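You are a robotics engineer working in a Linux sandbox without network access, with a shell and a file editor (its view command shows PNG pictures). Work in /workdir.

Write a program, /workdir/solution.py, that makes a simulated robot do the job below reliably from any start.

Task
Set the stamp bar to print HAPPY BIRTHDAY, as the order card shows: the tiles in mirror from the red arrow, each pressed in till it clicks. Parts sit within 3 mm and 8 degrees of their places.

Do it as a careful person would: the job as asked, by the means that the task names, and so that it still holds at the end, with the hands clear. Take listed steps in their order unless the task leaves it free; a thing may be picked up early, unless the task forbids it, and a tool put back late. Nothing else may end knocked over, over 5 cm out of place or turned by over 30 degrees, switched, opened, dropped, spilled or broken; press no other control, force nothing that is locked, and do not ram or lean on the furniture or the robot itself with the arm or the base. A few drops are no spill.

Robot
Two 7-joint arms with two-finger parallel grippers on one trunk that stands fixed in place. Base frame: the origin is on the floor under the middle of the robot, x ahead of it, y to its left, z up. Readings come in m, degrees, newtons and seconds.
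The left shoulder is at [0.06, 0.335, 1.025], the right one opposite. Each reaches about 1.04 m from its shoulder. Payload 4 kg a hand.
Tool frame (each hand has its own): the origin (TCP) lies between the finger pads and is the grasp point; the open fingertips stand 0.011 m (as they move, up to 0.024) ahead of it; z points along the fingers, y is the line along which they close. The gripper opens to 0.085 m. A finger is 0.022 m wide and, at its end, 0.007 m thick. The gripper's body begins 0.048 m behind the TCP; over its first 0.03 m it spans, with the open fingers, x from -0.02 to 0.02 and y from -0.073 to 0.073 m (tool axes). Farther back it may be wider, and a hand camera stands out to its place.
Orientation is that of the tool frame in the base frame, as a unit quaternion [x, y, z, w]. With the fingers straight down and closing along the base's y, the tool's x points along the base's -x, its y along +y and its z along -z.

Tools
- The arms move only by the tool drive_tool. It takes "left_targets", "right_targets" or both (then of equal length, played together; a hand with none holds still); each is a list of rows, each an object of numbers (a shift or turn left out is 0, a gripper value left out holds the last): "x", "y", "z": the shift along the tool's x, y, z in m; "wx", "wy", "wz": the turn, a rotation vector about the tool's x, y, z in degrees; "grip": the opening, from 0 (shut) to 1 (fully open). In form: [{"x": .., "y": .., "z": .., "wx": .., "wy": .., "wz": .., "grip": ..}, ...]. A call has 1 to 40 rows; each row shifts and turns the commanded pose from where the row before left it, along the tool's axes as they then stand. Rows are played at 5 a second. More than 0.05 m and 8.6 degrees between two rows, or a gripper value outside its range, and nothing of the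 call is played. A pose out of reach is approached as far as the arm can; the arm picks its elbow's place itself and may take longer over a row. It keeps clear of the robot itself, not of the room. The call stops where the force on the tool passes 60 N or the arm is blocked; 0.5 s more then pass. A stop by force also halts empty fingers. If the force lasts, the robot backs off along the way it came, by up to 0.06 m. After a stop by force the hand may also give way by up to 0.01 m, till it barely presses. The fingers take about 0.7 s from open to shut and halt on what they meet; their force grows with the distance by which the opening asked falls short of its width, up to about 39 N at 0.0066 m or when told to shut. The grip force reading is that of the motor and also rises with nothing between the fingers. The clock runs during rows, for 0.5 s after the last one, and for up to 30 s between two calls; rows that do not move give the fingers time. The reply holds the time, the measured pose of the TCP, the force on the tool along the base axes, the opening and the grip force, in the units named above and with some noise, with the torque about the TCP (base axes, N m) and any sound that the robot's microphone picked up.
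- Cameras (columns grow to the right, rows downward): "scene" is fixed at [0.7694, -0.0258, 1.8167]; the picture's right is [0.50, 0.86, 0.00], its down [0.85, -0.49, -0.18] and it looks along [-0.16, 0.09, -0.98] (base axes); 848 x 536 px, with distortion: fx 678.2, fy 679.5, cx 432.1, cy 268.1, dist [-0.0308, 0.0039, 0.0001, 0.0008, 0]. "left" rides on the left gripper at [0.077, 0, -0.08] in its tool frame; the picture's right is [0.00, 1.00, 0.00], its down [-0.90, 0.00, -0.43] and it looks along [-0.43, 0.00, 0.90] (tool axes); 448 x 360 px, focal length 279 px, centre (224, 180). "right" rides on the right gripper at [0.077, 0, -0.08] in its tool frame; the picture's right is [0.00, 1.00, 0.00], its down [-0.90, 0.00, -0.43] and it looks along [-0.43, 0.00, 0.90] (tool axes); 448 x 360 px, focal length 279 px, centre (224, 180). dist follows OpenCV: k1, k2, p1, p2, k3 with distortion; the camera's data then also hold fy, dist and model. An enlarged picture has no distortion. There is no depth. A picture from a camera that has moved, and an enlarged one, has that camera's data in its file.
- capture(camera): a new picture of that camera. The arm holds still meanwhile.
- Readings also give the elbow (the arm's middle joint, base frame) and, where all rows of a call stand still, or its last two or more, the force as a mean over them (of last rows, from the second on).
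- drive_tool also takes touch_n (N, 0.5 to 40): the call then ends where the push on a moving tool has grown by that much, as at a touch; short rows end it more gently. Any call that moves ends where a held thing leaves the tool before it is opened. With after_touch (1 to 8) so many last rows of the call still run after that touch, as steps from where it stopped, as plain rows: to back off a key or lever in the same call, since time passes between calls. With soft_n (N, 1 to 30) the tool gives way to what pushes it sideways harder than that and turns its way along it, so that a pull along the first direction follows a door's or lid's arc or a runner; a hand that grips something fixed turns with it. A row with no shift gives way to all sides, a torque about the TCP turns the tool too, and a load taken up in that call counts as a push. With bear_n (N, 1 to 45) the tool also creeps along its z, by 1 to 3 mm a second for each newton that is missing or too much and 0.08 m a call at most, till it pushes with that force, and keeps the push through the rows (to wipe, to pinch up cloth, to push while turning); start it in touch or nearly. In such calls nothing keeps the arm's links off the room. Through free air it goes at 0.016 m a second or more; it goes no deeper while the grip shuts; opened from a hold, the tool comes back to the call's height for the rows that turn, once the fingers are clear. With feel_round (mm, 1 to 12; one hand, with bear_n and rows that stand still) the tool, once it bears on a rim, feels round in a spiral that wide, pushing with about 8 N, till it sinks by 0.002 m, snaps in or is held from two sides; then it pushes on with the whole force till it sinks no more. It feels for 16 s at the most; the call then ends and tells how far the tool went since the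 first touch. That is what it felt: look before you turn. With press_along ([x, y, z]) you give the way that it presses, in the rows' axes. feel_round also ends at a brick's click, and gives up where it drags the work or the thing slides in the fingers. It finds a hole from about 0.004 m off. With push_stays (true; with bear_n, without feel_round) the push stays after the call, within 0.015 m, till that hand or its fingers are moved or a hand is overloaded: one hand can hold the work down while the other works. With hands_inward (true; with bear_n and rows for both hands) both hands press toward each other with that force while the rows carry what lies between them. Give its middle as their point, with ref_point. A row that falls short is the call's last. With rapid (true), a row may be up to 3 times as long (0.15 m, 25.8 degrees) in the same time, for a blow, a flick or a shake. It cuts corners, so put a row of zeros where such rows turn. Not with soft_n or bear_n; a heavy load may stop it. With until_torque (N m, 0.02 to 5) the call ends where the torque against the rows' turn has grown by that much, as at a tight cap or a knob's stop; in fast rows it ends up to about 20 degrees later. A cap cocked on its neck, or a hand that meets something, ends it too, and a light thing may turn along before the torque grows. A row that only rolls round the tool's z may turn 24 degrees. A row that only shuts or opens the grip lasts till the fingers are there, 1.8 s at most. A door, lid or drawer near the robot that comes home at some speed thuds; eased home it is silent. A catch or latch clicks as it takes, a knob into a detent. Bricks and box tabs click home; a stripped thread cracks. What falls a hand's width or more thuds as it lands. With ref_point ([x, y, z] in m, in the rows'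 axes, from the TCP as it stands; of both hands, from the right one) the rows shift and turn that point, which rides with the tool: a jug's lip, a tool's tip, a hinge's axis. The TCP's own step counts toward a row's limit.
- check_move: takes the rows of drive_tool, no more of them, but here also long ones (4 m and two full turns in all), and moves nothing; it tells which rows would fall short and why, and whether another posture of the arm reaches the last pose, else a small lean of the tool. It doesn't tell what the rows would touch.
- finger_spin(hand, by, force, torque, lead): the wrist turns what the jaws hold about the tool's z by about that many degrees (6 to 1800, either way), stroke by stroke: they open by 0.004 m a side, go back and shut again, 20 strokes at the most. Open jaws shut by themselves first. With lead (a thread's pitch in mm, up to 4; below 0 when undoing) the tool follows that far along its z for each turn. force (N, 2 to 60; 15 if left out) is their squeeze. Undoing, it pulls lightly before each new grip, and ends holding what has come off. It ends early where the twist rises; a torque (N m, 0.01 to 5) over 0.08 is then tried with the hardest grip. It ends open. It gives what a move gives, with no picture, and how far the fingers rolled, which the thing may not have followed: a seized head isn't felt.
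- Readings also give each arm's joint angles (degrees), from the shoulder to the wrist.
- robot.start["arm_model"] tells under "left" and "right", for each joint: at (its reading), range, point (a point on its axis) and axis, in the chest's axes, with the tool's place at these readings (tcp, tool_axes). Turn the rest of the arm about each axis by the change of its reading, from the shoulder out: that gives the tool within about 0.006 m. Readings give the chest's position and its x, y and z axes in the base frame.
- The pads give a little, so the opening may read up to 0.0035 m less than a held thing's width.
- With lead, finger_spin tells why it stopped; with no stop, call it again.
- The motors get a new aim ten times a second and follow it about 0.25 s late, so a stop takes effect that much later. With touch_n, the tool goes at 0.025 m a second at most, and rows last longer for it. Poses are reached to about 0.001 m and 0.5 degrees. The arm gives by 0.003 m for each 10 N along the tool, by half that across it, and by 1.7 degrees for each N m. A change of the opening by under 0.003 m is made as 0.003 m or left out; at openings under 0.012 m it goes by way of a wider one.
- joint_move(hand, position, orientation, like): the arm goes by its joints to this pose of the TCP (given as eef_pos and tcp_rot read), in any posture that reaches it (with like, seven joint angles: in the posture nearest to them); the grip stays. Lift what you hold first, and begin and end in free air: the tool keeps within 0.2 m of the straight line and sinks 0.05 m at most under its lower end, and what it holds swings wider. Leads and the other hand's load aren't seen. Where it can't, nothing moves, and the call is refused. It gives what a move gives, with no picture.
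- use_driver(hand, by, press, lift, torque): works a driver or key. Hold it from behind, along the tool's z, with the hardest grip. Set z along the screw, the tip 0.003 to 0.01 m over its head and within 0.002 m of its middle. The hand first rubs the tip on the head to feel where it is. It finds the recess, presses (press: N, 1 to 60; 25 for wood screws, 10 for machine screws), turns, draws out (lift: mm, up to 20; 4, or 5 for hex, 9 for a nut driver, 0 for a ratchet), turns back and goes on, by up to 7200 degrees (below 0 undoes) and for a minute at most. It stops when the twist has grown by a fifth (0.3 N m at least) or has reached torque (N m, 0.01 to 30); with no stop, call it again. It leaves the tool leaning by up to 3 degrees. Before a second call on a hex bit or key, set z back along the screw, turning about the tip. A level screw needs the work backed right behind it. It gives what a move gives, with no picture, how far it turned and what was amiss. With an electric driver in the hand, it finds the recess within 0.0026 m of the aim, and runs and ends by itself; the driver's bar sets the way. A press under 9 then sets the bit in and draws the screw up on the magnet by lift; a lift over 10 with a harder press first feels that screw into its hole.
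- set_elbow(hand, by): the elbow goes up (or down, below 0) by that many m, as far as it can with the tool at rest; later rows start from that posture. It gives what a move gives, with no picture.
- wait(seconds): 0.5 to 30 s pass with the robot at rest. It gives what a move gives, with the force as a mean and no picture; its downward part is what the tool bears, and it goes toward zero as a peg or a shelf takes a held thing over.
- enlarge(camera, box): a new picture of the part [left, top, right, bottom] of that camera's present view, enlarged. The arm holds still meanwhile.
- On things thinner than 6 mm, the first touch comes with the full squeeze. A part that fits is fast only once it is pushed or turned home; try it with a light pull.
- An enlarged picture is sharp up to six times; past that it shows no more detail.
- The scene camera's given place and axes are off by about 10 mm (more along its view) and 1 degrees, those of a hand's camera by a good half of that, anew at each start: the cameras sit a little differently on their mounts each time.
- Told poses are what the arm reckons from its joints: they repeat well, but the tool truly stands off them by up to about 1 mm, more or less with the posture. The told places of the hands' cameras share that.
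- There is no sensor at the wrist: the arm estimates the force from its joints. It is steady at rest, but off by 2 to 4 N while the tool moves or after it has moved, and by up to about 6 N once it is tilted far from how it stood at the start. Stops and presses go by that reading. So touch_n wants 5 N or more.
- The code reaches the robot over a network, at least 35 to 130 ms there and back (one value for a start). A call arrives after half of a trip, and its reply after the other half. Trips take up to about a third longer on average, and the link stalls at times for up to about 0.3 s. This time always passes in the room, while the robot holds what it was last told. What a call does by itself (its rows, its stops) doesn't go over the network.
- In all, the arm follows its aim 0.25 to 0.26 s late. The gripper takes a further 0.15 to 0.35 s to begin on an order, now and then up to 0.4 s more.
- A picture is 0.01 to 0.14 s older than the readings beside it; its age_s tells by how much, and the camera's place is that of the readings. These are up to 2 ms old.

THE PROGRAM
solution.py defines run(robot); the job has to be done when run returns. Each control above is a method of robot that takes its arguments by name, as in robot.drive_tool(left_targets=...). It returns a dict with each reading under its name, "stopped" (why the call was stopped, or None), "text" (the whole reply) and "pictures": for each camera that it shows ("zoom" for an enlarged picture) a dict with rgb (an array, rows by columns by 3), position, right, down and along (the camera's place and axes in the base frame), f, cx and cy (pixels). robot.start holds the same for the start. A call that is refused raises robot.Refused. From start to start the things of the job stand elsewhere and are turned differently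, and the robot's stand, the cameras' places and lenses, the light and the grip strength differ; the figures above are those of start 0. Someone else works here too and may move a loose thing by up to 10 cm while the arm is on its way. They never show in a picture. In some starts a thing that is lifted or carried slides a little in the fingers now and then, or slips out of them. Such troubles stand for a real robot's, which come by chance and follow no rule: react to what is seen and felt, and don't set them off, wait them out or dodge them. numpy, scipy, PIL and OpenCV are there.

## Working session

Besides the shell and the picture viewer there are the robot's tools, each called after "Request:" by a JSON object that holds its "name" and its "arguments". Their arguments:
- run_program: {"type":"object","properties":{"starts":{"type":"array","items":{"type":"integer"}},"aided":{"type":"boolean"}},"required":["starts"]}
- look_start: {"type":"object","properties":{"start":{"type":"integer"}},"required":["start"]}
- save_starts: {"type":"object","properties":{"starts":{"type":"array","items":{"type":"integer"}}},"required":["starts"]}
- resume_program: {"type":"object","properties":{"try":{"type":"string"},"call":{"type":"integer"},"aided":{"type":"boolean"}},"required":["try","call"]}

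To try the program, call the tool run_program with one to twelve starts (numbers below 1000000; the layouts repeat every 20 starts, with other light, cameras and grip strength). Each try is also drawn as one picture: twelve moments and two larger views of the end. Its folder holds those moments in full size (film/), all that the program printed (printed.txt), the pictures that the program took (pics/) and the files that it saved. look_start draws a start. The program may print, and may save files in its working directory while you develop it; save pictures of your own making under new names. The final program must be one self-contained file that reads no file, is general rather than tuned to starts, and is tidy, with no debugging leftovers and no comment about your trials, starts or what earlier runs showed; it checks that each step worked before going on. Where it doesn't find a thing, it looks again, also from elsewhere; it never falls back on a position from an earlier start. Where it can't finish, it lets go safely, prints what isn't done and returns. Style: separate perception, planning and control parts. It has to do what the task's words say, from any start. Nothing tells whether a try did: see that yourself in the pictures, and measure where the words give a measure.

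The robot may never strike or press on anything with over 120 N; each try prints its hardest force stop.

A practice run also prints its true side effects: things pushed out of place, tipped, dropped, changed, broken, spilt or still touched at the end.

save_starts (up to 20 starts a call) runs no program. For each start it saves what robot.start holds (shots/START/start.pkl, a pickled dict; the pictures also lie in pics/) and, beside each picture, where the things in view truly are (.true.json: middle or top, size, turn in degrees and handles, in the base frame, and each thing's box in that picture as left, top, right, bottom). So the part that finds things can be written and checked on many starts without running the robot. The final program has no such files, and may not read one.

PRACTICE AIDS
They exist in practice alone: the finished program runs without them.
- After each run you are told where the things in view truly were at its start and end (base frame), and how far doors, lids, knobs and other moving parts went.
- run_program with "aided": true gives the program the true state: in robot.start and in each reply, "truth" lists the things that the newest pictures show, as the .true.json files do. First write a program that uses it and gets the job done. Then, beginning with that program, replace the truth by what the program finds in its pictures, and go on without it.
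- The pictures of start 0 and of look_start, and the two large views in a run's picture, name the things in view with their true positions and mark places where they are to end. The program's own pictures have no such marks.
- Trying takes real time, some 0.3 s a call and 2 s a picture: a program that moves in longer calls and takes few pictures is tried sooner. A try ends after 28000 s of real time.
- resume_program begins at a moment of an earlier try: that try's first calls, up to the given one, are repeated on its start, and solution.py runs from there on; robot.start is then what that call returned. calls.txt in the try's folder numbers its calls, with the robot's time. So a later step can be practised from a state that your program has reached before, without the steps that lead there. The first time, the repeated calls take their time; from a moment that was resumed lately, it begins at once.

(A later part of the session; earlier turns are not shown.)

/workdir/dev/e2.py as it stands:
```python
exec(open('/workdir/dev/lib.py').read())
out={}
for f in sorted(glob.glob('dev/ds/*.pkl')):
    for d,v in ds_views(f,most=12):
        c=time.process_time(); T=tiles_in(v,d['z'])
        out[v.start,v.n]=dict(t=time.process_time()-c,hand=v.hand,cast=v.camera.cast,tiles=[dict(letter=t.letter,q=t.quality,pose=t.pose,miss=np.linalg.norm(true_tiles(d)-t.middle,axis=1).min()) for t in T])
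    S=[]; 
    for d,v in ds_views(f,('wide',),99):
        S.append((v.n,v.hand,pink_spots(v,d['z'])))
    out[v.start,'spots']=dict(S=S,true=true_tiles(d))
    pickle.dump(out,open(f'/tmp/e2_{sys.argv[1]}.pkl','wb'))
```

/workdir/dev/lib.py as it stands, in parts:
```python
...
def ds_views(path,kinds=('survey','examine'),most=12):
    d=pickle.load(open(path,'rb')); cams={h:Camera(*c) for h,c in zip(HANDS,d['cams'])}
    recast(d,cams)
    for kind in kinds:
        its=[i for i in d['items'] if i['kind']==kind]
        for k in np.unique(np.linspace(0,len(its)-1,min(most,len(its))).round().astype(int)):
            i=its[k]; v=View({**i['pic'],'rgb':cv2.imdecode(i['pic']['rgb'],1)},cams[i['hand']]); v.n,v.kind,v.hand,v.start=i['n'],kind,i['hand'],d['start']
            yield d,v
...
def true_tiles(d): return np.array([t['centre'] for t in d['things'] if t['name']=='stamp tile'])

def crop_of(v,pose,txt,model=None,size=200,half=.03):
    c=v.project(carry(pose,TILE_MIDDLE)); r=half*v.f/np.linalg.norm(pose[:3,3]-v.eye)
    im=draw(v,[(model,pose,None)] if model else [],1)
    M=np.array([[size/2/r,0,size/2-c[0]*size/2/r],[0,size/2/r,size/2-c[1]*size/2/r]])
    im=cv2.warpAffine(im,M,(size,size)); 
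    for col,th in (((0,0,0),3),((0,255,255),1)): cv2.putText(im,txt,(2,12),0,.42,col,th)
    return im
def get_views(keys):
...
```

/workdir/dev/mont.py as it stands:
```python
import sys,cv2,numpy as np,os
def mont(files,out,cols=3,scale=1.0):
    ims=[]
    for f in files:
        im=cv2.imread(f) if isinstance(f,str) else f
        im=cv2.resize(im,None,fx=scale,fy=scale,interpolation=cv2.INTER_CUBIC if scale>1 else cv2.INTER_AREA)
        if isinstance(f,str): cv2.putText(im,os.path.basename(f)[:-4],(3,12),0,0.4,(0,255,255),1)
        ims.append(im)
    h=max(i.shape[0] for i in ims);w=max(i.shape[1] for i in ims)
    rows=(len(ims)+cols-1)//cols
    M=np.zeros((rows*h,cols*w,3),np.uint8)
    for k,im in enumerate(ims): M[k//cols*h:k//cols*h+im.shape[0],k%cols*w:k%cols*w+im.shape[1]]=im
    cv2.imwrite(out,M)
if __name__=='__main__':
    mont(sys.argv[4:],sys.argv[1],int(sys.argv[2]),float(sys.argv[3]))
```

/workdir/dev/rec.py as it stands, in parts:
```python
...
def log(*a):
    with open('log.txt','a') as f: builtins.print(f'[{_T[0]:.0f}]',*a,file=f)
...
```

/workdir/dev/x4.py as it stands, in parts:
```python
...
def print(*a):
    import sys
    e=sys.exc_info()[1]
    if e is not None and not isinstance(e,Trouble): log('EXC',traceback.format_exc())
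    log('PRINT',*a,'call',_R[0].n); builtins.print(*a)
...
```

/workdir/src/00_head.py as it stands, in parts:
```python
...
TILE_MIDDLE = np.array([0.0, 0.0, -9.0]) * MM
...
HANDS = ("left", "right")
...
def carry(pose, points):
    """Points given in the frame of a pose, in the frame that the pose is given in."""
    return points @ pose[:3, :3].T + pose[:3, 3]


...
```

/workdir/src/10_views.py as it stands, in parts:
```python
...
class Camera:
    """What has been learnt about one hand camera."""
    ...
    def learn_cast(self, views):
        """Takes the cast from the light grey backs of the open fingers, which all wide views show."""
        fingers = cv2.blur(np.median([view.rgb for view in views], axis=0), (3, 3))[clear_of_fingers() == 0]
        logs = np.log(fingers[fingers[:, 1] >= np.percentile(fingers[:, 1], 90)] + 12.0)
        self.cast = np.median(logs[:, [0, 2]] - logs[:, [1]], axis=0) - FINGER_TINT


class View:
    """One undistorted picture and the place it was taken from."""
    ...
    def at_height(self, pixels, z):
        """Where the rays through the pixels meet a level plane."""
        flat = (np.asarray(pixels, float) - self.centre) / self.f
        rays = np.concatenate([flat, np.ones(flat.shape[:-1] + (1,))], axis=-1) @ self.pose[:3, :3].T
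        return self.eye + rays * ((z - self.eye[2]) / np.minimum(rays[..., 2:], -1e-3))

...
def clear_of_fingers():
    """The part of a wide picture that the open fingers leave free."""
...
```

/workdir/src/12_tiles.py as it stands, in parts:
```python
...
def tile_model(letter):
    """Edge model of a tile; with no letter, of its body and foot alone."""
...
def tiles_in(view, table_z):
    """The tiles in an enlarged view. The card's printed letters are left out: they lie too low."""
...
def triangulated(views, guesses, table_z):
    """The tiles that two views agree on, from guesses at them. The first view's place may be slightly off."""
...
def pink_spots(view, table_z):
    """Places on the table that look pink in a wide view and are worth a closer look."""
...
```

View /workdir/dev/m.png

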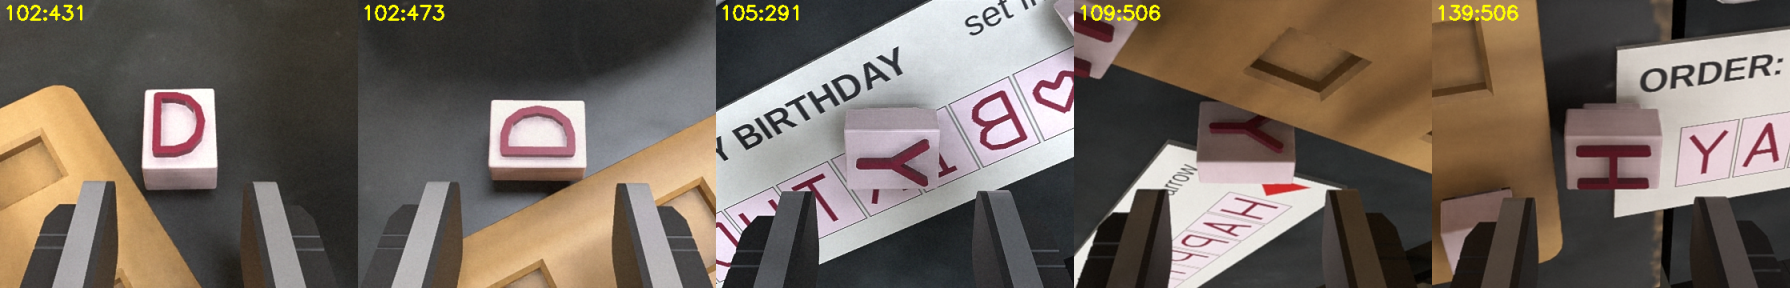

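```bash
cd /workdir; for s in 101 109 103; do echo "== $s"; grep "PRINT\|put down\|examined None\|examined.*t[4-9][0-9] \|PARK\|ROUGH\|END\|PROOF" runs/028_start$s/log.txt | grep -v "stops so far" | awk '{k=$2 $3; if ($2=="plan" && p=="plan") {sv=$0} else {if (sv!="") print sv; sv=""; if ($2=="plan") sv=$0; else print}; p=$2}' | cut -c1-150 | head -42; done
```

```text
== 101
[388] PRINT slot 3 (P): the tile is not where it was call 207
[412] PRINT slot 3 (P): the tile has left the fingers call 229
[487]  plan None:0.96[ 0.518 -0.211  0.78 ]y-132t92 side -1 cost 25.6 PARK [ 0.452 -0.012] [ 5.6  0.  17.8] p60 w27 tilt 32/60 cpu 1.9
[494]  examined P:1.09[ 0.518 -0.211  0.781]y51t91 call 290
[494]  plan P:1.09[ 0.518 -0.211  0.781]y51t91 side -1 cost 43.5 PARK [ 0.512 -0.144] ROUGH tilt 0/0 cpu 3.2
[514]  put down P:1.09[ 0.503 -0.142  0.77 ]y-17t91
[514]  plan P:1.09[ 0.503 -0.142  0.77 ]y-17t91 side -1 cost 26.1 PARK [ 0.632 -0.18 ] [ 6.6  0.  18.7] p50 w27 tilt 41/50 cpu 2.5
[523]  examined P:1.11[ 0.504 -0.141  0.77 ]y-45t91 call 309
[523]  plan P:1.11[ 0.504 -0.141  0.77 ]y-45t91 side -1 cost 46.6 PARK [ 0.632 -0.18 ] ROUGH tilt 0/0 cpu 3.7
[543]  put down P:1.11[ 0.631 -0.171  0.77 ]y-99t91
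[543]  plan P:1.11[ 0.631 -0.171  0.77 ]y-99t91 side -1 cost 49.7 PARK [0.596 0.06 ] ROUGH tilt 0/0 cpu 4.1
[552]  examined P:1.12[ 0.63  -0.17   0.769]y-115t90 call 328
[552]  plan P:1.12[ 0.63  -0.17   0.769]y-115t90 side -1 cost 49.8 PARK [0.596 0.06 ] ROUGH tilt 0/0 cpu 3.6
[575]  put down P:1.12[0.604 0.056 0.77 ]y134t91
[575]  plan P:1.12[0.604 0.056 0.77 ]y134t91 side 1 cost 31.6 PARK [ 0.62  -0.036] [-7.6  0.  20.9] p-40 w27 tilt 51/40 cpu 4.8
[590] PRINT slot 4 (P): the tile is not where it was call 346
[608]  plan None:0.97[0.605 0.058 0.77 ]y-19t90 side -1 cost 21.3 PARK [ 0.512 -0.144] [-6.1  0.  19.6] p-40 w27 tilt 50/40 cpu 4.6
[625]  examined P:1.03[0.605 0.056 0.769]y-62t90 call 364
[625]  plan P:1.03[0.605 0.056 0.769]y-62t90 side -1 cost 31.0 PARK [ 0.62  -0.036] [-7.6  0.  20.9] p-40 w27 tilt 50/40 cpu 5.9
[646]  put down NOT DONE
[654]  put down NOT DONE
[663]  put down P:1.03[ 0.44  -0.06   0.773]y150t0
[960]  plan A:1.14[0.597 0.334 0.774]y-53t9 side 1 cost 13.4 PARK [ 0.512 -0.132] [-5.4  0.  18.6] p-30 w27 tilt 26/30 cpu 6.8
[992]  put down A:1.14[ 0.512 -0.132  0.772]y0t0
[1057] PROOF 672 {0: -0.1, 1: -0.1, 2: -0.2, 3: -0.1, 4: -0.2, 5: 0.1, 6: -0.2, 7: -0.3, 8: -0.2, 9: -0.2, 10: -0.1, 11: -0.2, 12: -0.1, 13: -0.1}
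[1061] PRINT The bar is set: every tile has been pressed home. call 674
[1061] END real 2943 cpu 362
== 109
[379]  plan P:1.17[ 0.768 -0.171  0.77 ]y-74t1 side -1 cost 12.0 PARK [ 0.728 -0.144] [ 2.2  0.  14.9] p20 w20 tilt 20/20 cpu 1.5
[396]  put down P:1.17[ 0.728 -0.144  0.768]y-60t0
[439]  plan P:1.15[ 0.826 -0.159  0.77 ]y30t1 side 1 cost 20.5 PARK [ 0.728 -0.144] [ 6.1  0.  21.6] p40 w20 tilt 40/40 cpu 2.2
[456]  put down P:1.15[ 0.728 -0.145  0.77 ]y90t0
[723]  plan D:1.15[0.734 0.194 0.771]y169t1 side 1 cost 15.0 PARK [0.596 0.144] [-4.6  0.  17.7] p-20 w20 tilt 20/20 cpu 5.0
[743]  put down D:1.15[0.596 0.144 0.773]y90t0
[803]  plan Y:0.95[ 0.597 -0.113  0.772]y-155t93 side -1 cost 39.3 PARK [0.596 0.144] [-7.6  0.  22.9] p-40 w27 tilt 57/40 cpu 3.0
[817]  examined Y:1.12[ 0.59  -0.112  0.769]y-84t90 call 503
[817]  plan Y:1.12[ 0.59  -0.112  0.769]y-84t90 side -1 cost 27.3 PARK [0.596 0.144] [ 5.6  0.  19.8] p60 w27 tilt 30/60 cpu 4.7
[834] PRINT slot 14 (Y): the fingers met something on their way down call 510
[869]  plan None:0.98[ 0.591 -0.114  0.771]y-125t90 side -1 cost 44.2 PARK [ 0.728 -0.144] ROUGH tilt 0/0 cpu 5.4
[882]  examined None:0.94[ 0.59  -0.113  0.769]y-145t90 call 529
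[882]  plan None:0.94[ 0.59  -0.113  0.769]y-145t90 side -1 cost 43.9 PARK [ 0.728 -0.144] ROUGH tilt 0/0 cpu 5.2
[900]  put down None:0.94[ 0.729 -0.135  0.769]y-171t90
[900]  plan None:0.94[ 0.729 -0.135  0.769]y-171t90 side -1 cost 47.5 PARK [0.596 0.144] ROUGH tilt 6/6 cpu 4.7
[910]  examined None:0.97[ 0.732 -0.135  0.769]y169t90 call 545
[910]  plan None:0.97[ 0.732 -0.135  0.769]y169t90 side -1 cost 47.4 PARK [0.596 0.144] ROUGH tilt 6/6 cpu 4.2
[928]  put down None:0.97[0.595 0.153 0.771]y-170t90
[928]  plan None:0.97[0.595 0.153 0.771]y-170t90 side -1 cost 26.3 PARK [0.596 0.072] [ 6.6  0.  18.7] p50 w27 tilt 40/50 cpu 6.0
[943]  examined Y:1.13[0.597 0.154 0.771]y-2t92 call 561
[943]  plan Y:1.13[0.597 0.154 0.771]y-2t92 side -1 cost 29.3 PARK [0.596 0.144] [ 7.9  0.  25.6] p60 w27 tilt 32/60 cpu 6.4
[968]  put down Y:1.13[0.596 0.144 0.777]y-180t0
[1010] PROOF 609 {0: -0.2, 1: -0.1, 2: -0.2, 3: -0.1, 4: -0.0, 5: -0.0, 6: -0.1, 7: -0.2, 8: -0.2, 9: -0.1, 10: -0.0, 11: -0.1, 12: -0.1, 13: -0.2}
[1014] PRINT The bar is set: every tile has been pressed home. call 611
[1014] END real 2846 cpu 352
== 103
[328] PRINT slot 2 (A): the tile has left the fingers call 176
[373]  plan P:1.17[ 0.832 -0.16   0.772]y36t2 side 1 cost 15.1 PARK [0.668 0.06 ] [ 4.2  0.  18. ] p40 w20 tilt 39/40 cpu 1.2
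[384] PRINT slot 3 (P): the tile is not where it was call 220
[417]  plan P:1.14[ 0.834 -0.16   0.771]y36t1 side 1 cost 15.8 PARK [0.668 0.06 ] [ 4.2  0.  18. ] p40 w20 tilt 40/40 cpu 1.1
[433]  put down P:1.14[0.668 0.06  0.771]y0t0
[462]  plan P:1.17[ 0.709 -0.336  0.769]y-154t1 side -1 cost 16.6 PARK [0.668 0.108] [ 6.1  0.  19.6] p40 w20 tilt 40/40 cpu 5.9
[478] PRINT slot 4 (P): the tile is not where it was call 279
[498]  plan P:1.16[ 0.71  -0.336  0.77 ]y-154t1 side -1 cost 16.7 PARK [0.668 0.06 ] [ 5.4  0.  18.6] p30 w27 tilt 29/30 cpu 4.5
[520]  put down P:1.16[0.668 0.06  0.77 ]y-90t0
[554]  plan Y:1.15[ 0.489 -0.158  0.771]y148t2 side 1 cost 9.3 PARK [0.668 0.06 ] [ 2.5  0.  14.5] p0 w20 tilt 2/0 cpu 1.3
[569]  put down Y:1.15[0.668 0.06  0.771]y90t0
[760]  plan None:0.98[0.666 0.26  0.77 ]y83t91 side 1 cost 16.9 PARK [0.668 0.06 ] [-6.1  0.  19.6] p-40 w27 tilt 51/40 cpu 4.7
[775]  examined H:1.15[0.667 0.26  0.77 ]y69t91 call 492
[775]  plan H:1.15[0.667 0.26  0.77 ]y69t91 side 1 cost 16.1 PARK [0.668 0.06 ] [-6.1  0.  19.6] p-40 w27 tilt 51/40 cpu 2.7
[792]  put down H:1.15[0.668 0.06  0.771]y-90t0
[836]  plan D:1.12[0.805 0.445 0.772]y75t0 side 1 cost 51.7 PARK [0.668 0.108] ROUGH tilt 36/36 cpu 9.5
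[862]  put down D:1.12[0.668 0.107 0.772]y45t0
[887]  plan None:0.97[ 0.487 -0.19   0.77 ]y0t90 side 1 cost 15.5 PARK [0.656 0.084] [ 7.9  0.  22.3] p50 w27 tilt 40/50 cpu 4.8
[898]  examined Y:1.14[ 0.487 -0.191  0.77 ]y119t90 call 569
[898]  plan None:0.94[0.539 0.378 0.782]y7t179 side -1 cost 23.1 PARK [0.632 0.168] [-4.4  0.  28.4] p-120 w27 tilt 60/30 cpu 3.7
[918]  examined None:0.88[0.539 0.377 0.782]y7t179 call 577
[918]  plan None:0.88[0.539 0.377 0.782]y7t179 side -1 cost 22.9 PARK [0.632 0.168] [-4.4  0.  28.4] p-120 w27 tilt 61/30 cpu 4.6
[944]  put down None:0.88[0.625 0.164 0.769]y92t90
[944]  plan None:0.88[0.625 0.164 0.769]y92t90 side 1 cost 45.3 PARK [0.656 0.084] ROUGH tilt 0/0 cpu 0.6
[957]  examined None:0.99[0.624 0.163 0.77 ]y119t90 call 599
[957]  plan None:0.99[0.624 0.163 0.77 ]y119t90 side 1 cost 44.7 PARK [0.656 0.084] ROUGH tilt 0/0 cpu 0.7
[972]  put down None:0.99[0.656 0.092 0.77 ]y-32t90
[972]  plan None:0.99[0.656 0.092 0.77 ]y-32t90 side -1 cost 33.6 PARK [0.68 0.12] [ 6.9  0.  19.9] p60 w27 tilt 30/60 cpu 3.5
[988]  examined A:1.16[0.654 0.093 0.77 ]y101t91 call 617
[988]  plan A:1.16[0.654 0.093 0.77 ]y101t91 side -1 cost 42.8 PARK [0.644 0.096] ROUGH tilt 12/12 cpu 4.7
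[1008]  put down A:1.16[0.644 0.105 0.77 ]y113t91
[1008]  plan A:1.16[0.644 0.105 0.77 ]y113t91 side 1 cost 27.5 PARK [0.668 0.06 ] [ 7.9  0.  23.6] p60 w27 tilt 31/60 cpu 5.8
[1024]  examined A:1.16[0.645 0.105 0.771]y86t91 call 638
[1024]  plan A:1.16[0.645 0.105 0.771]y86t91 side 1 cost 27.3 PARK [0.668 0.06 ] [ 7.9  0.  23.6] p60 w27 tilt 31/60 cpu 6.7
[1044]  put down A:1.16[0.669 0.06  0.771]y-90t0
[1066]  plan Y:1.14[ 0.487 -0.191  0.77 ]y119t90 side 1 cost 15.9 PARK [0.644 0.096] [ 6.6  0.  20.7] p50 w27 tilt 40/50 cpu 4.1
[1077]  examined Y:1.12[ 0.487 -0.191  0.77 ]y119t90 call 677
[1077]  plan Y:1.12[ 0.487 -0.191  0.77 ]y119t90 side 1 cost 15.6 PARK [0.644 0.096] [ 7.9  0.  22.3] p50 w27 tilt 40/50 cpu 2.4
[1098]  put down Y:1.12[0.644 0.096 0.771]y90t0
[1133] PROOF 720 {0: -0.2, 1: -0.2, 2: -0.1, 3: -0.0, 4: -0.2, 5: -0.4, 6: -0.1, 7: -0.1, 8: -0.0, 9: -0.1, 10: -0.3, 11: -0.1, 12: -0.4, 13: -0.4}
[1137] PRINT The bar is set: every tile has been pressed home. call 722
[1137] END real 3004 cpu 367
```

```bash
cd /workdir; cat src/21_grasps.py | sed -n 1,300p; cat /tmp/o1 /tmp/o2
```

```text
# =============================================================================
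# Planning: how to take a tile and where to put it
# =============================================================================

READY = 0.038                                  # the hand waits this far short of a tile
LIFT = 0.012                                   # a tile is first lifted straight up by this
HOVER = 0.040                                  # and is looked at this far over its place
FINGER_PLAY = 0.009                            # opening beyond a tile's width
PAD_OUTLINE = np.array([[side * x, 0.0, z] for side in (-1, 1)
                        for x, z in [(8.5, 23.5), (10.3, 22.8)] + [(11.0, z) for z in range(21, -6, -2)]]) * MM


@dataclass(eq=False)
class Grasp:
    tool: np.ndarray            # the tool's pose in the frame of what it holds
    width: float
    cost: float = 0.0
    square: bool = True         # whether the pads lie flat on two of the tile's faces

    @property
    def opening(self):
        return self.width + FINGER_PLAY

    def holds_at(self, opening):
        """Whether fingers that halt at this opening have the tile as planned."""
        if self.square:
            return abs(opening - self.width) < 2.5 * MM
        return TILE_BODY[1, 0] < opening < self.opening - 3.0 * MM

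    @property
    def bodies(self):
        """The hand's parts with the tile held."""
        return bodies_of_hand(self.width, inverse(self.tool))


@functools.cache
def all_grasps():
    """Grips across the tile's length and width, from all round, at several depths and offsets."""
    grasps = []
    for closing, pitch, depth, offset in itertools.product(
            (Y, -Y, X, -X), range(-180, 180, 10), (2.5, 0.5, -1.5), (0.0, -2.5, 2.5, -4.5, 4.5)):
        along = about(closing, pitch) @ -Z
        tip = TILE_BODY.mean(axis=0) + (depth * along + offset * np.cross(closing, Z)) * MM
        tool = pose_of(tip - FINGERTIP * along, np.column_stack([np.cross(closing, along), closing, along]))
        cost = 0.09 * (2.5 - depth) ** 2 + 0.04 * offset ** 2
        grasps.append(Grasp(tool, 2.0 * np.abs(closing) @ TILE_BODY[1], cost))
    return grasps


def rough_grasps(tile):
    """Grips from any side, however the tile is turned: good enough to bring it out of a tight place."""
    grasps = []
    for yaw, pitch in itertools.product(range(0, 360, 12), range(-60, 61, 6)):
        axes = tile.pose[:3, :3].T @ fingers_down(yaw, pitch)
        spread = (TILE_CORNERS - TILE_BODY.mean(axis=0)) @ axes[:, 1]
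        offset = [0.0, (spread.min() + spread.max()) / 2.0, 2.0 * MM - FINGERTIP]
        skew = np.degrees(np.arccos(min(np.abs(axes[:, 1]).max(), 1.0)))
        grasps.append(Grasp(pose_of(TILE_BODY.mean(axis=0) + axes @ offset, axes), np.ptp(spread), skew / 15.0, False))
    return grasps


def seating_cost(tools, slot, filled, leeway=0.0):
    """Cost of holding a tile so (tool poses in the seat's frame) to set it; infinite if the pads are in the way.

    A pad that reaches past the tile's side comes down on the tile next to it.
    """
    pads = np.einsum("nij,pj->npi", tools[:, :3, :3], PAD_OUTLINE) + tools[:, None, :3, 3]
    ways = [way for way in (1, -1) if slot - way in filled]
    low_x = np.where(pads[..., 2] < MM, pads[..., 0], 0.0)
    reach = np.max([0.0 * low_x] + [way * low_x for way in ways], axis=(0, 2))
    overhang = np.maximum(reach - (11.2 if len(ways) == 2 else 10.3) * MM, 0.0)
    depth = -pads[..., 2].min(axis=1)
    costs = (tilt_of(tools) / 16.0) ** 2 + 6.0 * overhang / MM + (len(ways) == 2) * np.maximum(depth / MM - 5.0, 0.0)
    fits = (np.abs(tools[:, 1, 1]) > 0.9) & (tilt_of(tools) < 36.0) & (overhang <= leeway)
    return np.where(fits & (depth < -TILE_BODY[0, 2] - 2 * MM + 2 * leeway), costs, np.inf)


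def approach(tool):
    """The poses that the hand passes in taking a tile, or in putting it down."""
    lifted = shifted(tool, LIFT * Z)
    return np.array([tool, backed(tool, READY / 2), backed(tool, READY), lifted, backed(lifted, READY - LIFT)])


def hovering(tool, over_bar):
    """Where a held tile is looked at before it goes down. Over the bar, the hand stands aside to show the slot."""
    return shifted(tool, HOVER * Z - (0.028 * unit(tool[:3, 0] * [1.0, 1.0, 0.0]) if over_bar else 0.0))


def wriggle(tool):
    """Poses that work a tile's foot through the slot's bevelled mouth, which catches on a straight push."""
    heights = [6.5, 5.5, 4.5, 3.5] + [2.5] * 9
    circling = [1.3 * about(Z, 60.0 * k)[:, 0] + height * Z for k, height in enumerate(heights)]
    return [shifted(tool, step * MM) for step in [8.0 * Z, *circling, 2.5 * Z]]


def crowding(side, tools, opening, obstacles, for_fingers=None):
    """A cost that grows as the hand comes near other things; infinite if it would strike them."""
    bodies = bodies_of_hand(opening)
    fingers = (for_fingers or obstacles).room(side, tools, bodies[:4]).min()
    rest = obstacles.room(side, tools, bodies[4:]).min()
    if fingers < -1.0 * MM or rest < 0.0:
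        return np.inf
    return 4.0 * np.exp(-fingers / (2.5 * MM)) + 6.0 * (1.0 - rest / FAR) ** 3


def blindness(tool, point, obstacles):
    """A cost for a tool pose from which something may hide the point from the hand's camera."""
    eye = carry(tool, LENS_PLACE)
    sight = point + unit(eye - point) * np.linspace(0.05, np.linalg.norm(eye - point), 12)[:, None]
    return 5.0 * (obstacles.tree.query(sight)[0].min() < 0.014)


def effort(side, tools):
    return strain(side, tools) + (tilt_of(tools) / 32.0) ** 2


@dataclass(eq=False)
class Goal:
    """A place for a tile: a slot, or a free spot on the table."""
    pose: np.ndarray            # in the bar's frame for a slot, else in the base frame
    slot: int = None
    cost: float = 0.0

    def place(self, table):
        return self.pose if self.slot is None else table.bar @ self.pose


@dataclass
class Plan:
    side: float
    grasp: Grasp
    goal: Goal
    cost: float


def slot_goals(slot):
    turns = (0.0, 180.0) if TEXT[slot] in HALF_TURN_ALIKE else (0.0,)
    return [Goal(seat_in_bar(slot) @ pose_of(axes=about(Z, turn)), slot) for turn in turns]


def free_spots(table, tile, count=14):
    """(place, cost) of bare spots that lie among the bar and the tiles' places, and so are on the table."""
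    known, heights = table.known_points(without=tile), table.cloud[:, 2] - table.z
    hull = ConvexHull([*table.ground, *carry(table.bar, corners(BAR_BOX))[:, :2]]).equations
    spots = np.array(list(itertools.product(*(np.arange(low, high, 0.012) for low, high in WORK_AREA.T))))
    outside = (spots @ hull[:, :2].T + hull[:, 2]).max(axis=1)
    spots, outside = spots[outside < 0.01], outside[outside < 0.01]

    def distance_to(points):
        return cKDTree(points[:, :2]).query(spots)[0]

    solid = distance_to(np.vstack([known, table.cloud[heights > 0.02], *table.bad_spots]))
    high = distance_to(table.cloud[heights > 0.05])
    around = cKDTree(table.cloud[:, :2]).query_ball_point(spots, 0.028)
    uneven = [np.clip(heights[some] / 0.008 - 0.4, 0.0, 1.0).sum() / 15.0 + min(len(some) / 12.0, 2.5) for some in around]
    outlying = np.linalg.norm(spots - np.clip(spots, *table.inland(0.04)), axis=1)
    costs = (np.clip((0.055 - solid) / 0.015, 0.0, None) ** 2 + np.clip((0.15 - high) / 0.035, 0.0, None) ** 2
             + uneven + (outlying / 0.06) ** 2 + 5.0 * np.linalg.norm(spots - table.bar[:2, 3], axis=1)
             + 30.0 * np.clip(spots[:, 0] - table.bar[0, 3] - 0.1, 0.0, None) + 200.0 * np.clip(outside + 0.005, 0.0, None))
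    costs[(solid < 0.033) | (high < 0.06)] = np.inf
    chosen = []
    for k in np.argsort(costs):
        if len(chosen) < count and costs[k] < 12.0 and all(np.linalg.norm(spots[k] - s) > 0.04 for s, _ in chosen):
            chosen.append((spots[k], costs[k]))
    return chosen


def resting_goals(table, tile, stances):
    """Ways to set a tile down on the table in one of the stances, which are (axes, cost)."""
    def resting(spot, axes):
        pose = pose_of([*spot, 0.0], axes)
        return shifted(pose, (table.z - lowest_point(pose)) * Z)

    return [Goal(resting(spot, about(Z, yaw) @ axes), None, cost + extra)
            for spot, cost in free_spots(table, tile) for axes, extra in stances for yaw in range(0, 360, 30)]


class Planner:
    """Chooses hand, grasp and goal for one tile.

    barred lists (side, tool pose) where a hand has failed; stops, where the tile has been set down before.
    """

    def __init__(self, table, tile, slot, barred=(), stops=()):
        self.table, self.tile, self.slot, self.barred, self.stops = table, tile, slot, barred, stops
        self.obstacles = Obstacles(table, without=tile)
        self.beside_bar = Obstacles(table, without=tile, with_bar=False)

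    def hand_costs(self, side, tools):
        """effort, plus a dear price near poses at which that hand has already failed."""
        costs = effort(side, tools)
        for other_side, pose in self.barred:
            near = np.linalg.norm(tools[..., :3, 3] - pose[:3, 3], axis=-1) < 0.02
            alike = np.einsum("...ij,ij", tools[..., :3, :3], pose[:3, :3]) > 1.0 + 2.0 * np.cos(np.radians(15.0))
            costs = costs + 12.0 * (near & alike) * (side == other_side)
        return costs

    def placing_costs(self, side, grasps, goals, leeway=0.0):
        """Costs, by grasp and goal, of all but the crowding at the goal."""
        tools = np.array([grasp.tool for grasp in grasps])
        costs = self.hand_costs(side, np.array([goal.place(self.table) for goal in goals]) @ tools[:, None])
        for k, goal in enumerate(goals):
            costs[:, k] += goal.cost
            if goal.slot is None:
                costs[:, k] += sum(3.0 + 5.0 * (np.linalg.norm(goal.pose[:3, 3] - stop) < 0.03) for stop in self.stops)
            else:
                in_seat = inverse(seat_in_bar(goal.slot)) @ goal.pose @ tools
                costs[:, k] += seating_cost(in_seat, goal.slot, self.table.filled, leeway)
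        return costs

    def crowding_at(self, side, grasp, goal):
        tool = goal.place(self.table) @ grasp.tool
        tools = [tool, backed(tool, READY), hovering(tool, goal.slot is not None)]
        if not np.isfinite(strain(side, np.array(tools))).all():
            return np.inf
        return crowding(side, tools, grasp.opening, self.obstacles, None if goal.slot is None else self.beside_bar)

    def cheapest(self, side, grasps, goals, costs, taking, best):
        """The cheapest plan, or best if there is none cheaper; taking gives a grasp's further cost."""
        looked = 0
        for flat in np.argsort(costs, axis=None):
            i, k = np.unravel_index(flat, costs.shape)
            if costs[i, k] >= (best.cost - 0.1 if best else 100.0) or looked > 150:
                break
            cost = costs[i, k] + taking(side, grasps[i])
            if cost < (best.cost if best else np.inf):
                looked += 1
                cost += self.crowding_at(side, grasps[i], goals[k])
                if cost < (best.cost if best else np.inf):
                    best = Plan(side, grasps[i], goals[k], cost)
        return best

    def setting_cost(self):
        """The least that it takes to set a held tile in the slot; infinite if no hand has room there."""
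        grasps, goals, best = all_grasps(), slot_goals(self.slot), None
        for side in SIDES:
            best = self.cheapest(side, grasps, goals, self.placing_costs(side, grasps, goals), lambda *_: 0.0, best)
        return best.cost if best else np.inf

    def onward_costs(self, poses):
        """What it takes to bring the tile to its slot in one go, from each of these poses on a free spot."""
        grasps, goals, onward = all_grasps(), slot_goals(self.slot), np.full(len(poses), 60.0)
        for side in SIDES:
            costs = self.placing_costs(side, grasps, goals) + [[grasp.cost] for grasp in grasps]
            for i, k in zip(*np.unravel_index(np.argsort(costs, axis=None)[:60], costs.shape)):
                total = costs[i, k] + effort(side, poses @ grasps[i].tool)
                if (total < onward).any():
                    onward = np.minimum(onward, total + self.crowding_at(side, grasps[i], goals[k]))
        return onward

    def stances(self):
        """(axes, cost) of the ways to lie that the tile may be turned to."""
        return [(np.eye(3), 8.0)] + [(about(Y, turn), 14.0) for turn in (-90.0, 90.0) if self.tile.tilt > 100.0]

    def refuges(self):
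        """Ways to set the tile down as it lies; the better a hand can turn it from there, the cheaper."""
        goals = resting_goals(self.table, self.tile, [(self.tile.pose[:3, :3], 40.0)])
        tools = np.array([grasp.tool for grasp in all_grasps() if grasp.cost == 0.0])
        turned = np.array([pose_of(axes=axes) for axes, _ in self.stances()])[:, None] @ tools
        tools = tools[((tilt_of(turned) < 61.0) & (turned[..., 2, 0] > -0.01)).any(axis=0)]
        for goal in goals:
            goal.cost += min(20.0, *(effort(side, goal.pose @ tools).min() for side in SIDES))
        return goals

    def parking_goals(self):
        """Ways to set the tile down so that it is a step nearer to its slot."""
        goals = resting_goals(self.table, self.tile, self.stances())
        upright = [goal for goal in goals if goal.pose[2, 2] > 0.9]
        if self.slot is not None and upright:
            for goal, cost in zip(upright, self.onward_costs(np.array([goal.pose for goal in upright]))):
                goal.cost += cost
        return goals

    def options(self, square=True):
        """Ever longer ways to the slot, each as (least cost, grasps, function that lists the goals)."""
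        if square and self.slot is not None:
            yield 0.0, all_grasps(), lambda: slot_goals(self.slot)
        if square:
            yield 9.0, all_grasps(), self.parking_goals
        yield 40.0, rough_grasps(self.tile), self.refuges

    def plan(self, hands):
        """The best plan for the tile as it lies, or None. hands: (present tool pose, cost of using it) by side."""
        @functools.cache
        def taking(side, grasp):
            tools = approach(self.tile.pose @ grasp.tool)
            if not np.isfinite(strain(side, tools)).all():
                return np.inf
            return (crowding(side, tools, grasp.opening, self.obstacles)
                    + blindness(tools[2], self.tile.middle, self.obstacles))

        best = None
        for least, grasps, listing in self.options():
            if best and best.cost < least:
                break
            goals, tools = listing(), self.tile.pose @ np.array([grasp.tool for grasp in grasps])
            for side, (present, extra) in hands.items():
                costs = self.hand_costs(side, tools) + [grasp.cost + extra for grasp in grasps]
                costs += np.abs(posture(side, tools)[3] - posture(side, present)[3]) / 300.0
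                usable = np.nonzero(np.isfinite(costs))[0]
```

```bash
cd /workdir; for i in $(seq 56); do pgrep -f e2.py >/dev/null || break; sleep 10; done; python - <<'E'
import pickle
for k in ('old','new'): print(k,sum(1 for a in pickle.load(open(f'/tmp/e2_{k}.pkl','rb')) if a[1]=='spots'))
E
```

```text
old 15
new 14
```

```bash
cd /workdir; while pgrep -f "dev/e2.p[y]" >/dev/null; do sleep 10; done
```

```text
Still running in the background as job /tmp/bash_jobs.1000/b303ecf81344 (pid 8388).
```

```bash
cd /workdir; cat > dev/cmp.py <<'E'
exec(open('/workdir/dev/lib.py').read())
A,B=(pickle.load(open(f'/tmp/e2_{k}.pkl','rb')) for k in sys.argv[1:3])
mid=lambda t:carry(t['pose'],TILE_MIDDLE)
keys=[k for k in A if k[1]!='spots' and k in B]
for n,D in (('A',A),('B',B)):
    T=[t for k in keys for t in D[k]['tiles']]
    print(n,'views',len(keys),'cpu',round(np.mean([D[k]['t'] for k in keys]),2),'lettered',sum(bool(t['letter']) for t in T),'q>1.06',sum(t['q']>1.06 for t in T),'blank',sum(not t['letter'] for t in T))
    miss=[];cnt=[];seen=[]
    for k in D:
        if k[1]=='spots':
            S=[s for n,h,s in D[k]['S']]; cnt.append(sum(map(len,S)))
            hits=np.array([[len(s) and np.linalg.norm(s[:,:2]-t[:2],axis=1).min()<.022 for s in S] for t in D[k]['true']]).sum(1); seen+=list(hits)
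            miss+=[(k[0],int(h)) for h in hits if h<2]
    print('  spots per start',np.percentile(cnt,[0,50,90,100]),'hits per tile',np.percentile(seen,[1,5,20,50]),np.mean(seen),miss)
def only(P,Q): return [(k,t) for k in keys for t in P[k]['tiles'] if not any(np.linalg.norm(mid(t)-mid(u))<.012 and (u['letter']==t['letter']) for u in Q[k]['tiles'])]
la,lb=only(A,B),only(B,A); print(len(la),len(lb))
L=[('A',*x) for x in sorted(la,key=lambda x:x[1]['q'])]+[('B',*x) for x in sorted(lb,key=lambda x:x[1]['q'])]
V=get_views({k for _,k,_ in L})
mont([crop_of(V[k],t['pose'],f"{w} {k[0]}:{k[1]} {t['letter']} {t['q']:.2f}",tile_model(t['letter']),150) for w,k,t in L],'dev/m.png',13)
E
python dev/cmp.py old new; cat /tmp/o1 /tmp/o2
```

```text
A views 1080 cpu 1.68 lettered 847 q>1.06 790 blank 93
  spots per start [ 505.   624.   819.4 1264. ] hits per tile [ 4.  7.  9. 10.] 10.6049766718507 [(136, 0), (136, 0), (136, 1)]
B views 1080 cpu 1.81 lettered 869 q>1.06 806 blank 95
  spots per start [ 449.   677.   826.6 1093. ] hits per tile [ 6.  7.  9. 11.] 10.866251944012442 []
41 65
```

View /workdir/dev/m.png

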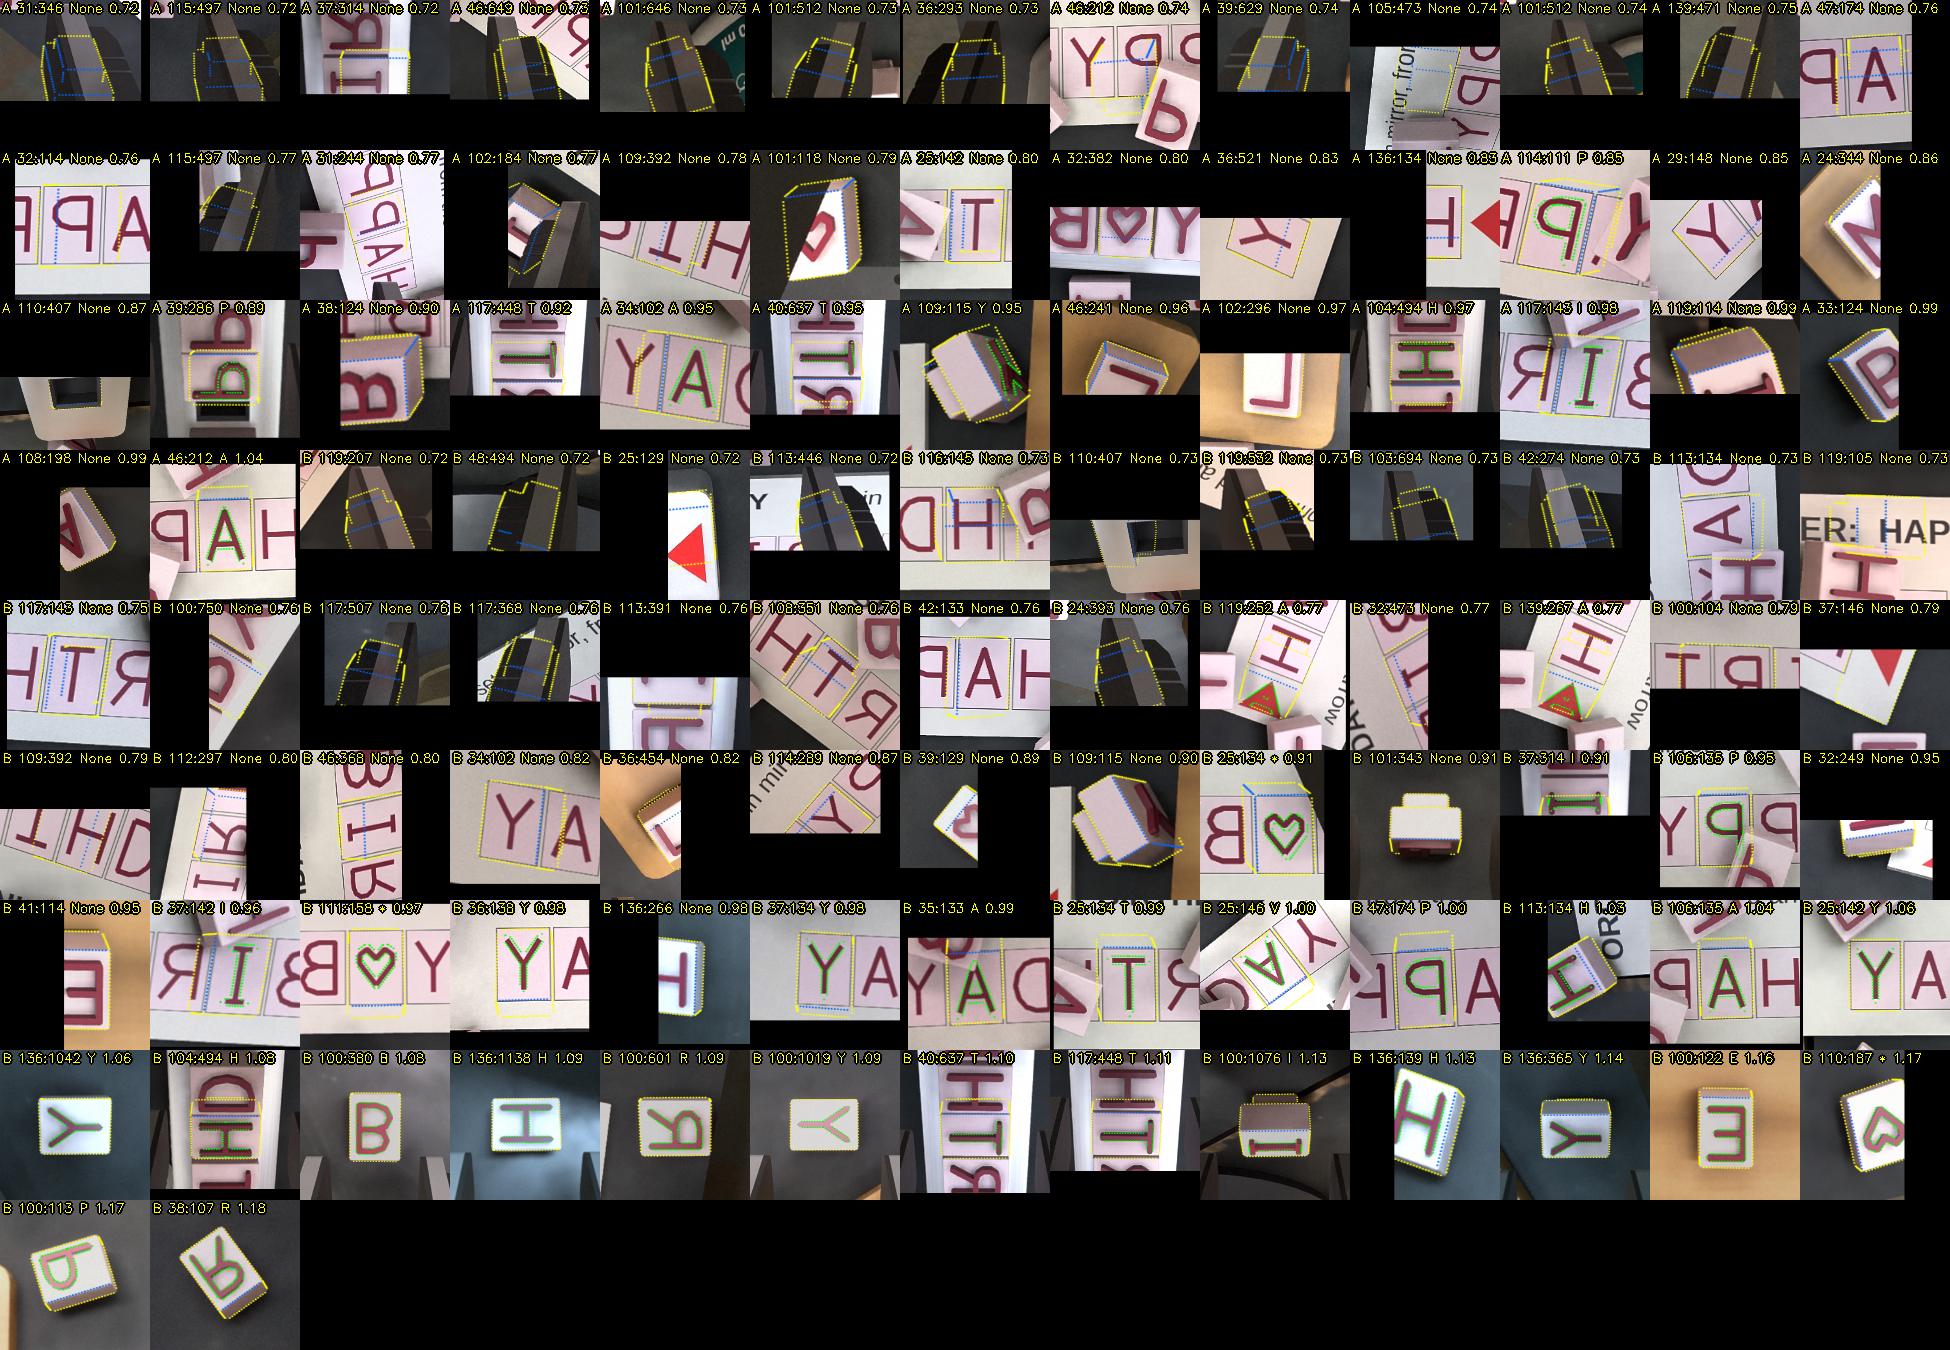

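```bash
cd /workdir; cat > dev/t.py <<'E'
exec(open('/workdir/dev/lib.py').read())
for s in sys.argv[1:]:
    L=[(d,v) for d,v in ds_views(f'dev/ds/{s}.pkl',('examine',),999)]; d=L[0][0]; V=[v for _,v in L]; out=[]
    for a,b in zip(V[::2],V[1::2]):
        g=tiles_in(a,d['z']); f=triangulated([a,b],g,d['z']); c=b.at_height(b.size/2,d['z']+.011)
        near=lambda f:[t for t in f if np.linalg.norm(t.middle-c)<.02]
        how=''
        if not near(f): f=triangulated([a,b],f+tiles_in(b,d['z']),d['z']); how='+'
        out.append(f"{b.n}{how}:"+(f"{near(f)[0].letter}{near(f)[0].quality:.2f}" if near(f) else 'NONE'))
    print(s,' '.join(out),flush=True)
E
export OMP_NUM_THREADS=1; (python dev/t.py 100 101 & python dev/t.py 136 103; wait)
```

```text
136 269:A1.11 297:A1.15 319:P1.11 341:P1.17 365:Y1.11 381:Y1.16 403:*1.12 428:B1.13 574+:NONE 588:R1.14 610:T1.14 872:A1.12 1045:Y1.09 1063:Y1.14 1104:H1.13 1120:H1.13 1138:H1.08
100 158:H1.15 182:A1.10 197:A1.12 222:P1.09 245:P1.16 268:P1.14 291:P1.14 314:Y1.12 337:*1.15 355:*1.09 380:B1.18 399:B1.14 417:B1.16 604:R1.13 635+:NONE 712:T1.17 731:T1.17 753:T1.14 775:H1.11 798:D1.16 815:D1.09 1019:Y1.12 1044:Y1.10 1076:I1.11
103 147:H1.15 169:A1.12 196:A1.17 220+:NONE 238:P1.14 255:P1.09 279:P1.17 293:P1.16 312:P1.14 334:Y1.16 351:Y1.13 375:*1.11 399:B1.12 421:I1.14 445:R1.14 468:T1.14 492:H1.15 509:H1.15 531:D1.12 547:D1.11 569:Y1.14 577+:None0.88 599:None0.99 617:A1.16 638:A1.16 655:A1.12 677:Y1.12 694:Y1.14
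101 161:H1.13 183:A1.16 207+:NONE 222:P1.16 267:P1.15 290:P1.09 309:P1.10 328:P1.12 346:None0.91 364:P1.03 394:P1.10 417:Y1.14 439:*1.13 466:B1.16 488:I1.12 512:R1.13 535:T1.15 559:H1.15 581:D1.16 604:A1.14 622:A1.13 646:Y1.13
```

```bash
cd /workdir; cat > dev/e3.py <<'E'
exec(open('/workdir/dev/lib.py').read())
def desat(x,k): g=x@[.3,.59,.11]; return g[...,None]+k*(x-g[...,None])
TR={'none':lambda x:x,'dim':lambda x:np.clip(x*1.3,0,255)*.7,'over':lambda x:x*1.5,'warm':lambda x:x*[1.17,1,.83],'cold':lambda x:x*[.83,1,1.17],'green':lambda x:x*[.87,1.05,.87],'desat':lambda x:desat(x,.7),'dark':lambda x:x*.55}
for name in sys.argv[1:]:
    f=TR[name]; res=[]
    for s in (100,103,136,41,118,109,112):
        d=pickle.load(open(f'dev/ds/{s}.pkl','rb')); cams={h:Camera(*c) for h,c in zip(HANDS,d['cams'])}
        def mk(i):
            v=View({**i['pic'],'rgb':np.clip(f(cv2.imdecode(i['pic']['rgb'],1).astype(float)),0,255).astype(np.uint8)},cams[i['hand']]); v.n=i['n']; v.hand=i['hand']; return v
        W=[mk(i) for i in d['items'] if i['kind']=='wide']
        for h in HANDS: cams[h].learn_cast([v for v in W if v.hand==h][2::3][:6])
        S=[pink_spots(v,d['z']) for h in HANDS for v in [v for v in W if v.hand==h][2::3][:6]]
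        hits=np.array([[len(x) and np.linalg.norm(x[:,:2]-t[:2],axis=1).min()<.022 for x in S] for t in true_tiles(d)]).sum(1)
        V=[mk(i) for i in d['items'] if i['kind']=='examine'][:20]; bad=[]
        for a,b in zip(V[::2],V[1::2]):
            fo=triangulated([a,b],tiles_in(a,d['z']),d['z']); c=b.at_height(b.size/2,d['z']+.011)
            near=lambda f:[t for t in f if np.linalg.norm(t.middle-c)<.02]
            if not near(fo): fo=triangulated([a,b],fo+tiles_in(b,d['z']),d['z'])
            if not near(fo): bad.append(b.n)
            elif not near(fo)[0].letter: bad.append(-b.n)
        res.append(f'{s}: spots {sum(map(len,S))} unseen {(hits==0).sum()} bad {bad}')
    print(name,' | '.join(res),flush=True)
E
export OMP_NUM_THREADS=1; (python dev/e3.py none dim over warm >/tmp/o1 & python dev/e3.py cold green desat dark >/tmp/o2; wait); cat /tmp/o1 /tmp/o2
```

```text
none 100: spots 168 unseen 0 bad [] | 103: spots 200 unseen 0 bad [220] | 136: spots 234 unseen 0 bad [574] | 41: spots 255 unseen 0 bad [] | 118: spots 249 unseen 0 bad [] | 109: spots 233 unseen 0 bad [] | 112: spots 209 unseen 0 bad []
dim 100: spots 215 unseen 0 bad [] | 103: spots 179 unseen 0 bad [220] | 136: spots 429 unseen 0 bad [574] | 41: spots 209 unseen 0 bad [] | 118: spots 809 unseen 0 bad [] | 109: spots 205 unseen 0 bad [] | 112: spots 180 unseen 0 bad []
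over 100: spots 738 unseen 1 bad [-291, 355] | 103: spots 262 unseen 0 bad [220] | 136: spots 603 unseen 0 bad [574] | 41: spots 227 unseen 0 bad [] | 118: spots 311 unseen 0 bad [] | 109: spots 216 unseen 0 bad [] | 112: spots 250 unseen 0 bad []
warm 100: spots 172 unseen 0 bad [] | 103: spots 210 unseen 0 bad [220] | 136: spots 217 unseen 0 bad [574] | 41: spots 263 unseen 0 bad [] | 118: spots 261 unseen 0 bad [] | 109: spots 252 unseen 0 bad [] | 112: spots 206 unseen 0 bad []
cold 100: spots 173 unseen 0 bad [] | 103: spots 202 unseen 0 bad [220] | 136: spots 241 unseen 0 bad [574] | 41: spots 264 unseen 0 bad [] | 118: spots 242 unseen 0 bad [] | 109: spots 250 unseen 0 bad [] | 112: spots 213 unseen 0 bad []
green 100: spots 187 unseen 0 bad [] | 103: spots 423 unseen 0 bad [220] | 136: spots 555 unseen 0 bad [574] | 41: spots 236 unseen 0 bad [] | 118: spots 251 unseen 0 bad [] | 109: spots 458 unseen 0 bad [] | 112: spots 280 unseen 0 bad []
desat 100: spots 161 unseen 0 bad [] | 103: spots 192 unseen 0 bad [220] | 136: spots 233 unseen 0 bad [574] | 41: spots 255 unseen 0 bad [] | 118: spots 249 unseen 0 bad [] | 109: spots 235 unseen 0 bad [] | 112: spots 217 unseen 0 bad []
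dark 100: spots 137 unseen 0 bad [] | 103: spots 173 unseen 0 bad [220] | 136: spots 232 unseen 0 bad [574] | 41: spots 211 unseen 0 bad [] | 118: spots 205 unseen 0 bad [] | 109: spots 180 unseen 0 bad [] | 112: spots 183 unseen 0 bad []
```

```bash
cd /workdir; cat > dev/t.py <<'E'
exec(open('/workdir/dev/lib.py').read())
G,C,F=pickle.load(open('/tmp/g.pkl','rb'))
K=[k for k in G if len(G[k])>=3]
A=np.array([np.median(G[k],axis=0) for k in K])
zone=clear_of_fingers()==0
M={}
for f in sorted(glob.glob('dev/ds/*.pkl')):
    d=pickle.load(open(f,'rb'))
    for h in HANDS: M[d['start'],h]=cv2.blur(np.median([cv2.imdecode(i['pic']['rgb'],1) for i in [i for i in d['items'] if i['kind']=='wide' and i['hand']==h][2::3][:6]],axis=0),(3,3))[zone]
def est(c,lo):
    c=c[c[:,1]>=np.percentile(c[:,1],lo)]; l=np.log(c+12); return np.median(l[:,[0,2]]-l[:,[1]],axis=0)
for lo in (90,80,70,50,0):
    E=np.array([est(M[k],lo) for k in K]); print(lo,'finger mean',E.mean(0),'tile-finger',(A-E).mean(0),(A-E).std(0),(A-E).min(0),(A-E).max(0),'136:',est(M[136,'left'],lo))
E
python dev/t.py
```

```text
90 finger mean [0.0199 0.0109] tile-finger [ 0.1289 -0.0175] [0.0165 0.0204] [ 0.0987 -0.0861] [0.1931 0.0408] 136: [-0.1612  0.0879]
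80 finger mean [ 0.0204 -0.0012] tile-finger [ 0.1285 -0.0054] [0.0154 0.0317] [ 0.0998 -0.0883] [0.1983 0.0967] 136: [-0.1598  0.0829]
70 finger mean [ 0.0205 -0.0296] tile-finger [0.1283 0.0231] [0.0157 0.0457] [ 0.1022 -0.0881] [0.204  0.1073] 136: [-0.1638  0.0837]
50 finger mean [ 0.0226 -0.023 ] tile-finger [0.1263 0.0164] [0.0161 0.0321] [ 0.0981 -0.0795] [0.2034 0.0951] 136: [-0.1677  0.078 ]
0 finger mean [ 0.0337 -0.0227] tile-finger [0.1152 0.0161] [0.0163 0.0188] [ 0.0856 -0.0612] [0.1878 0.0491] 136: [-0.1615  0.058 ]
```

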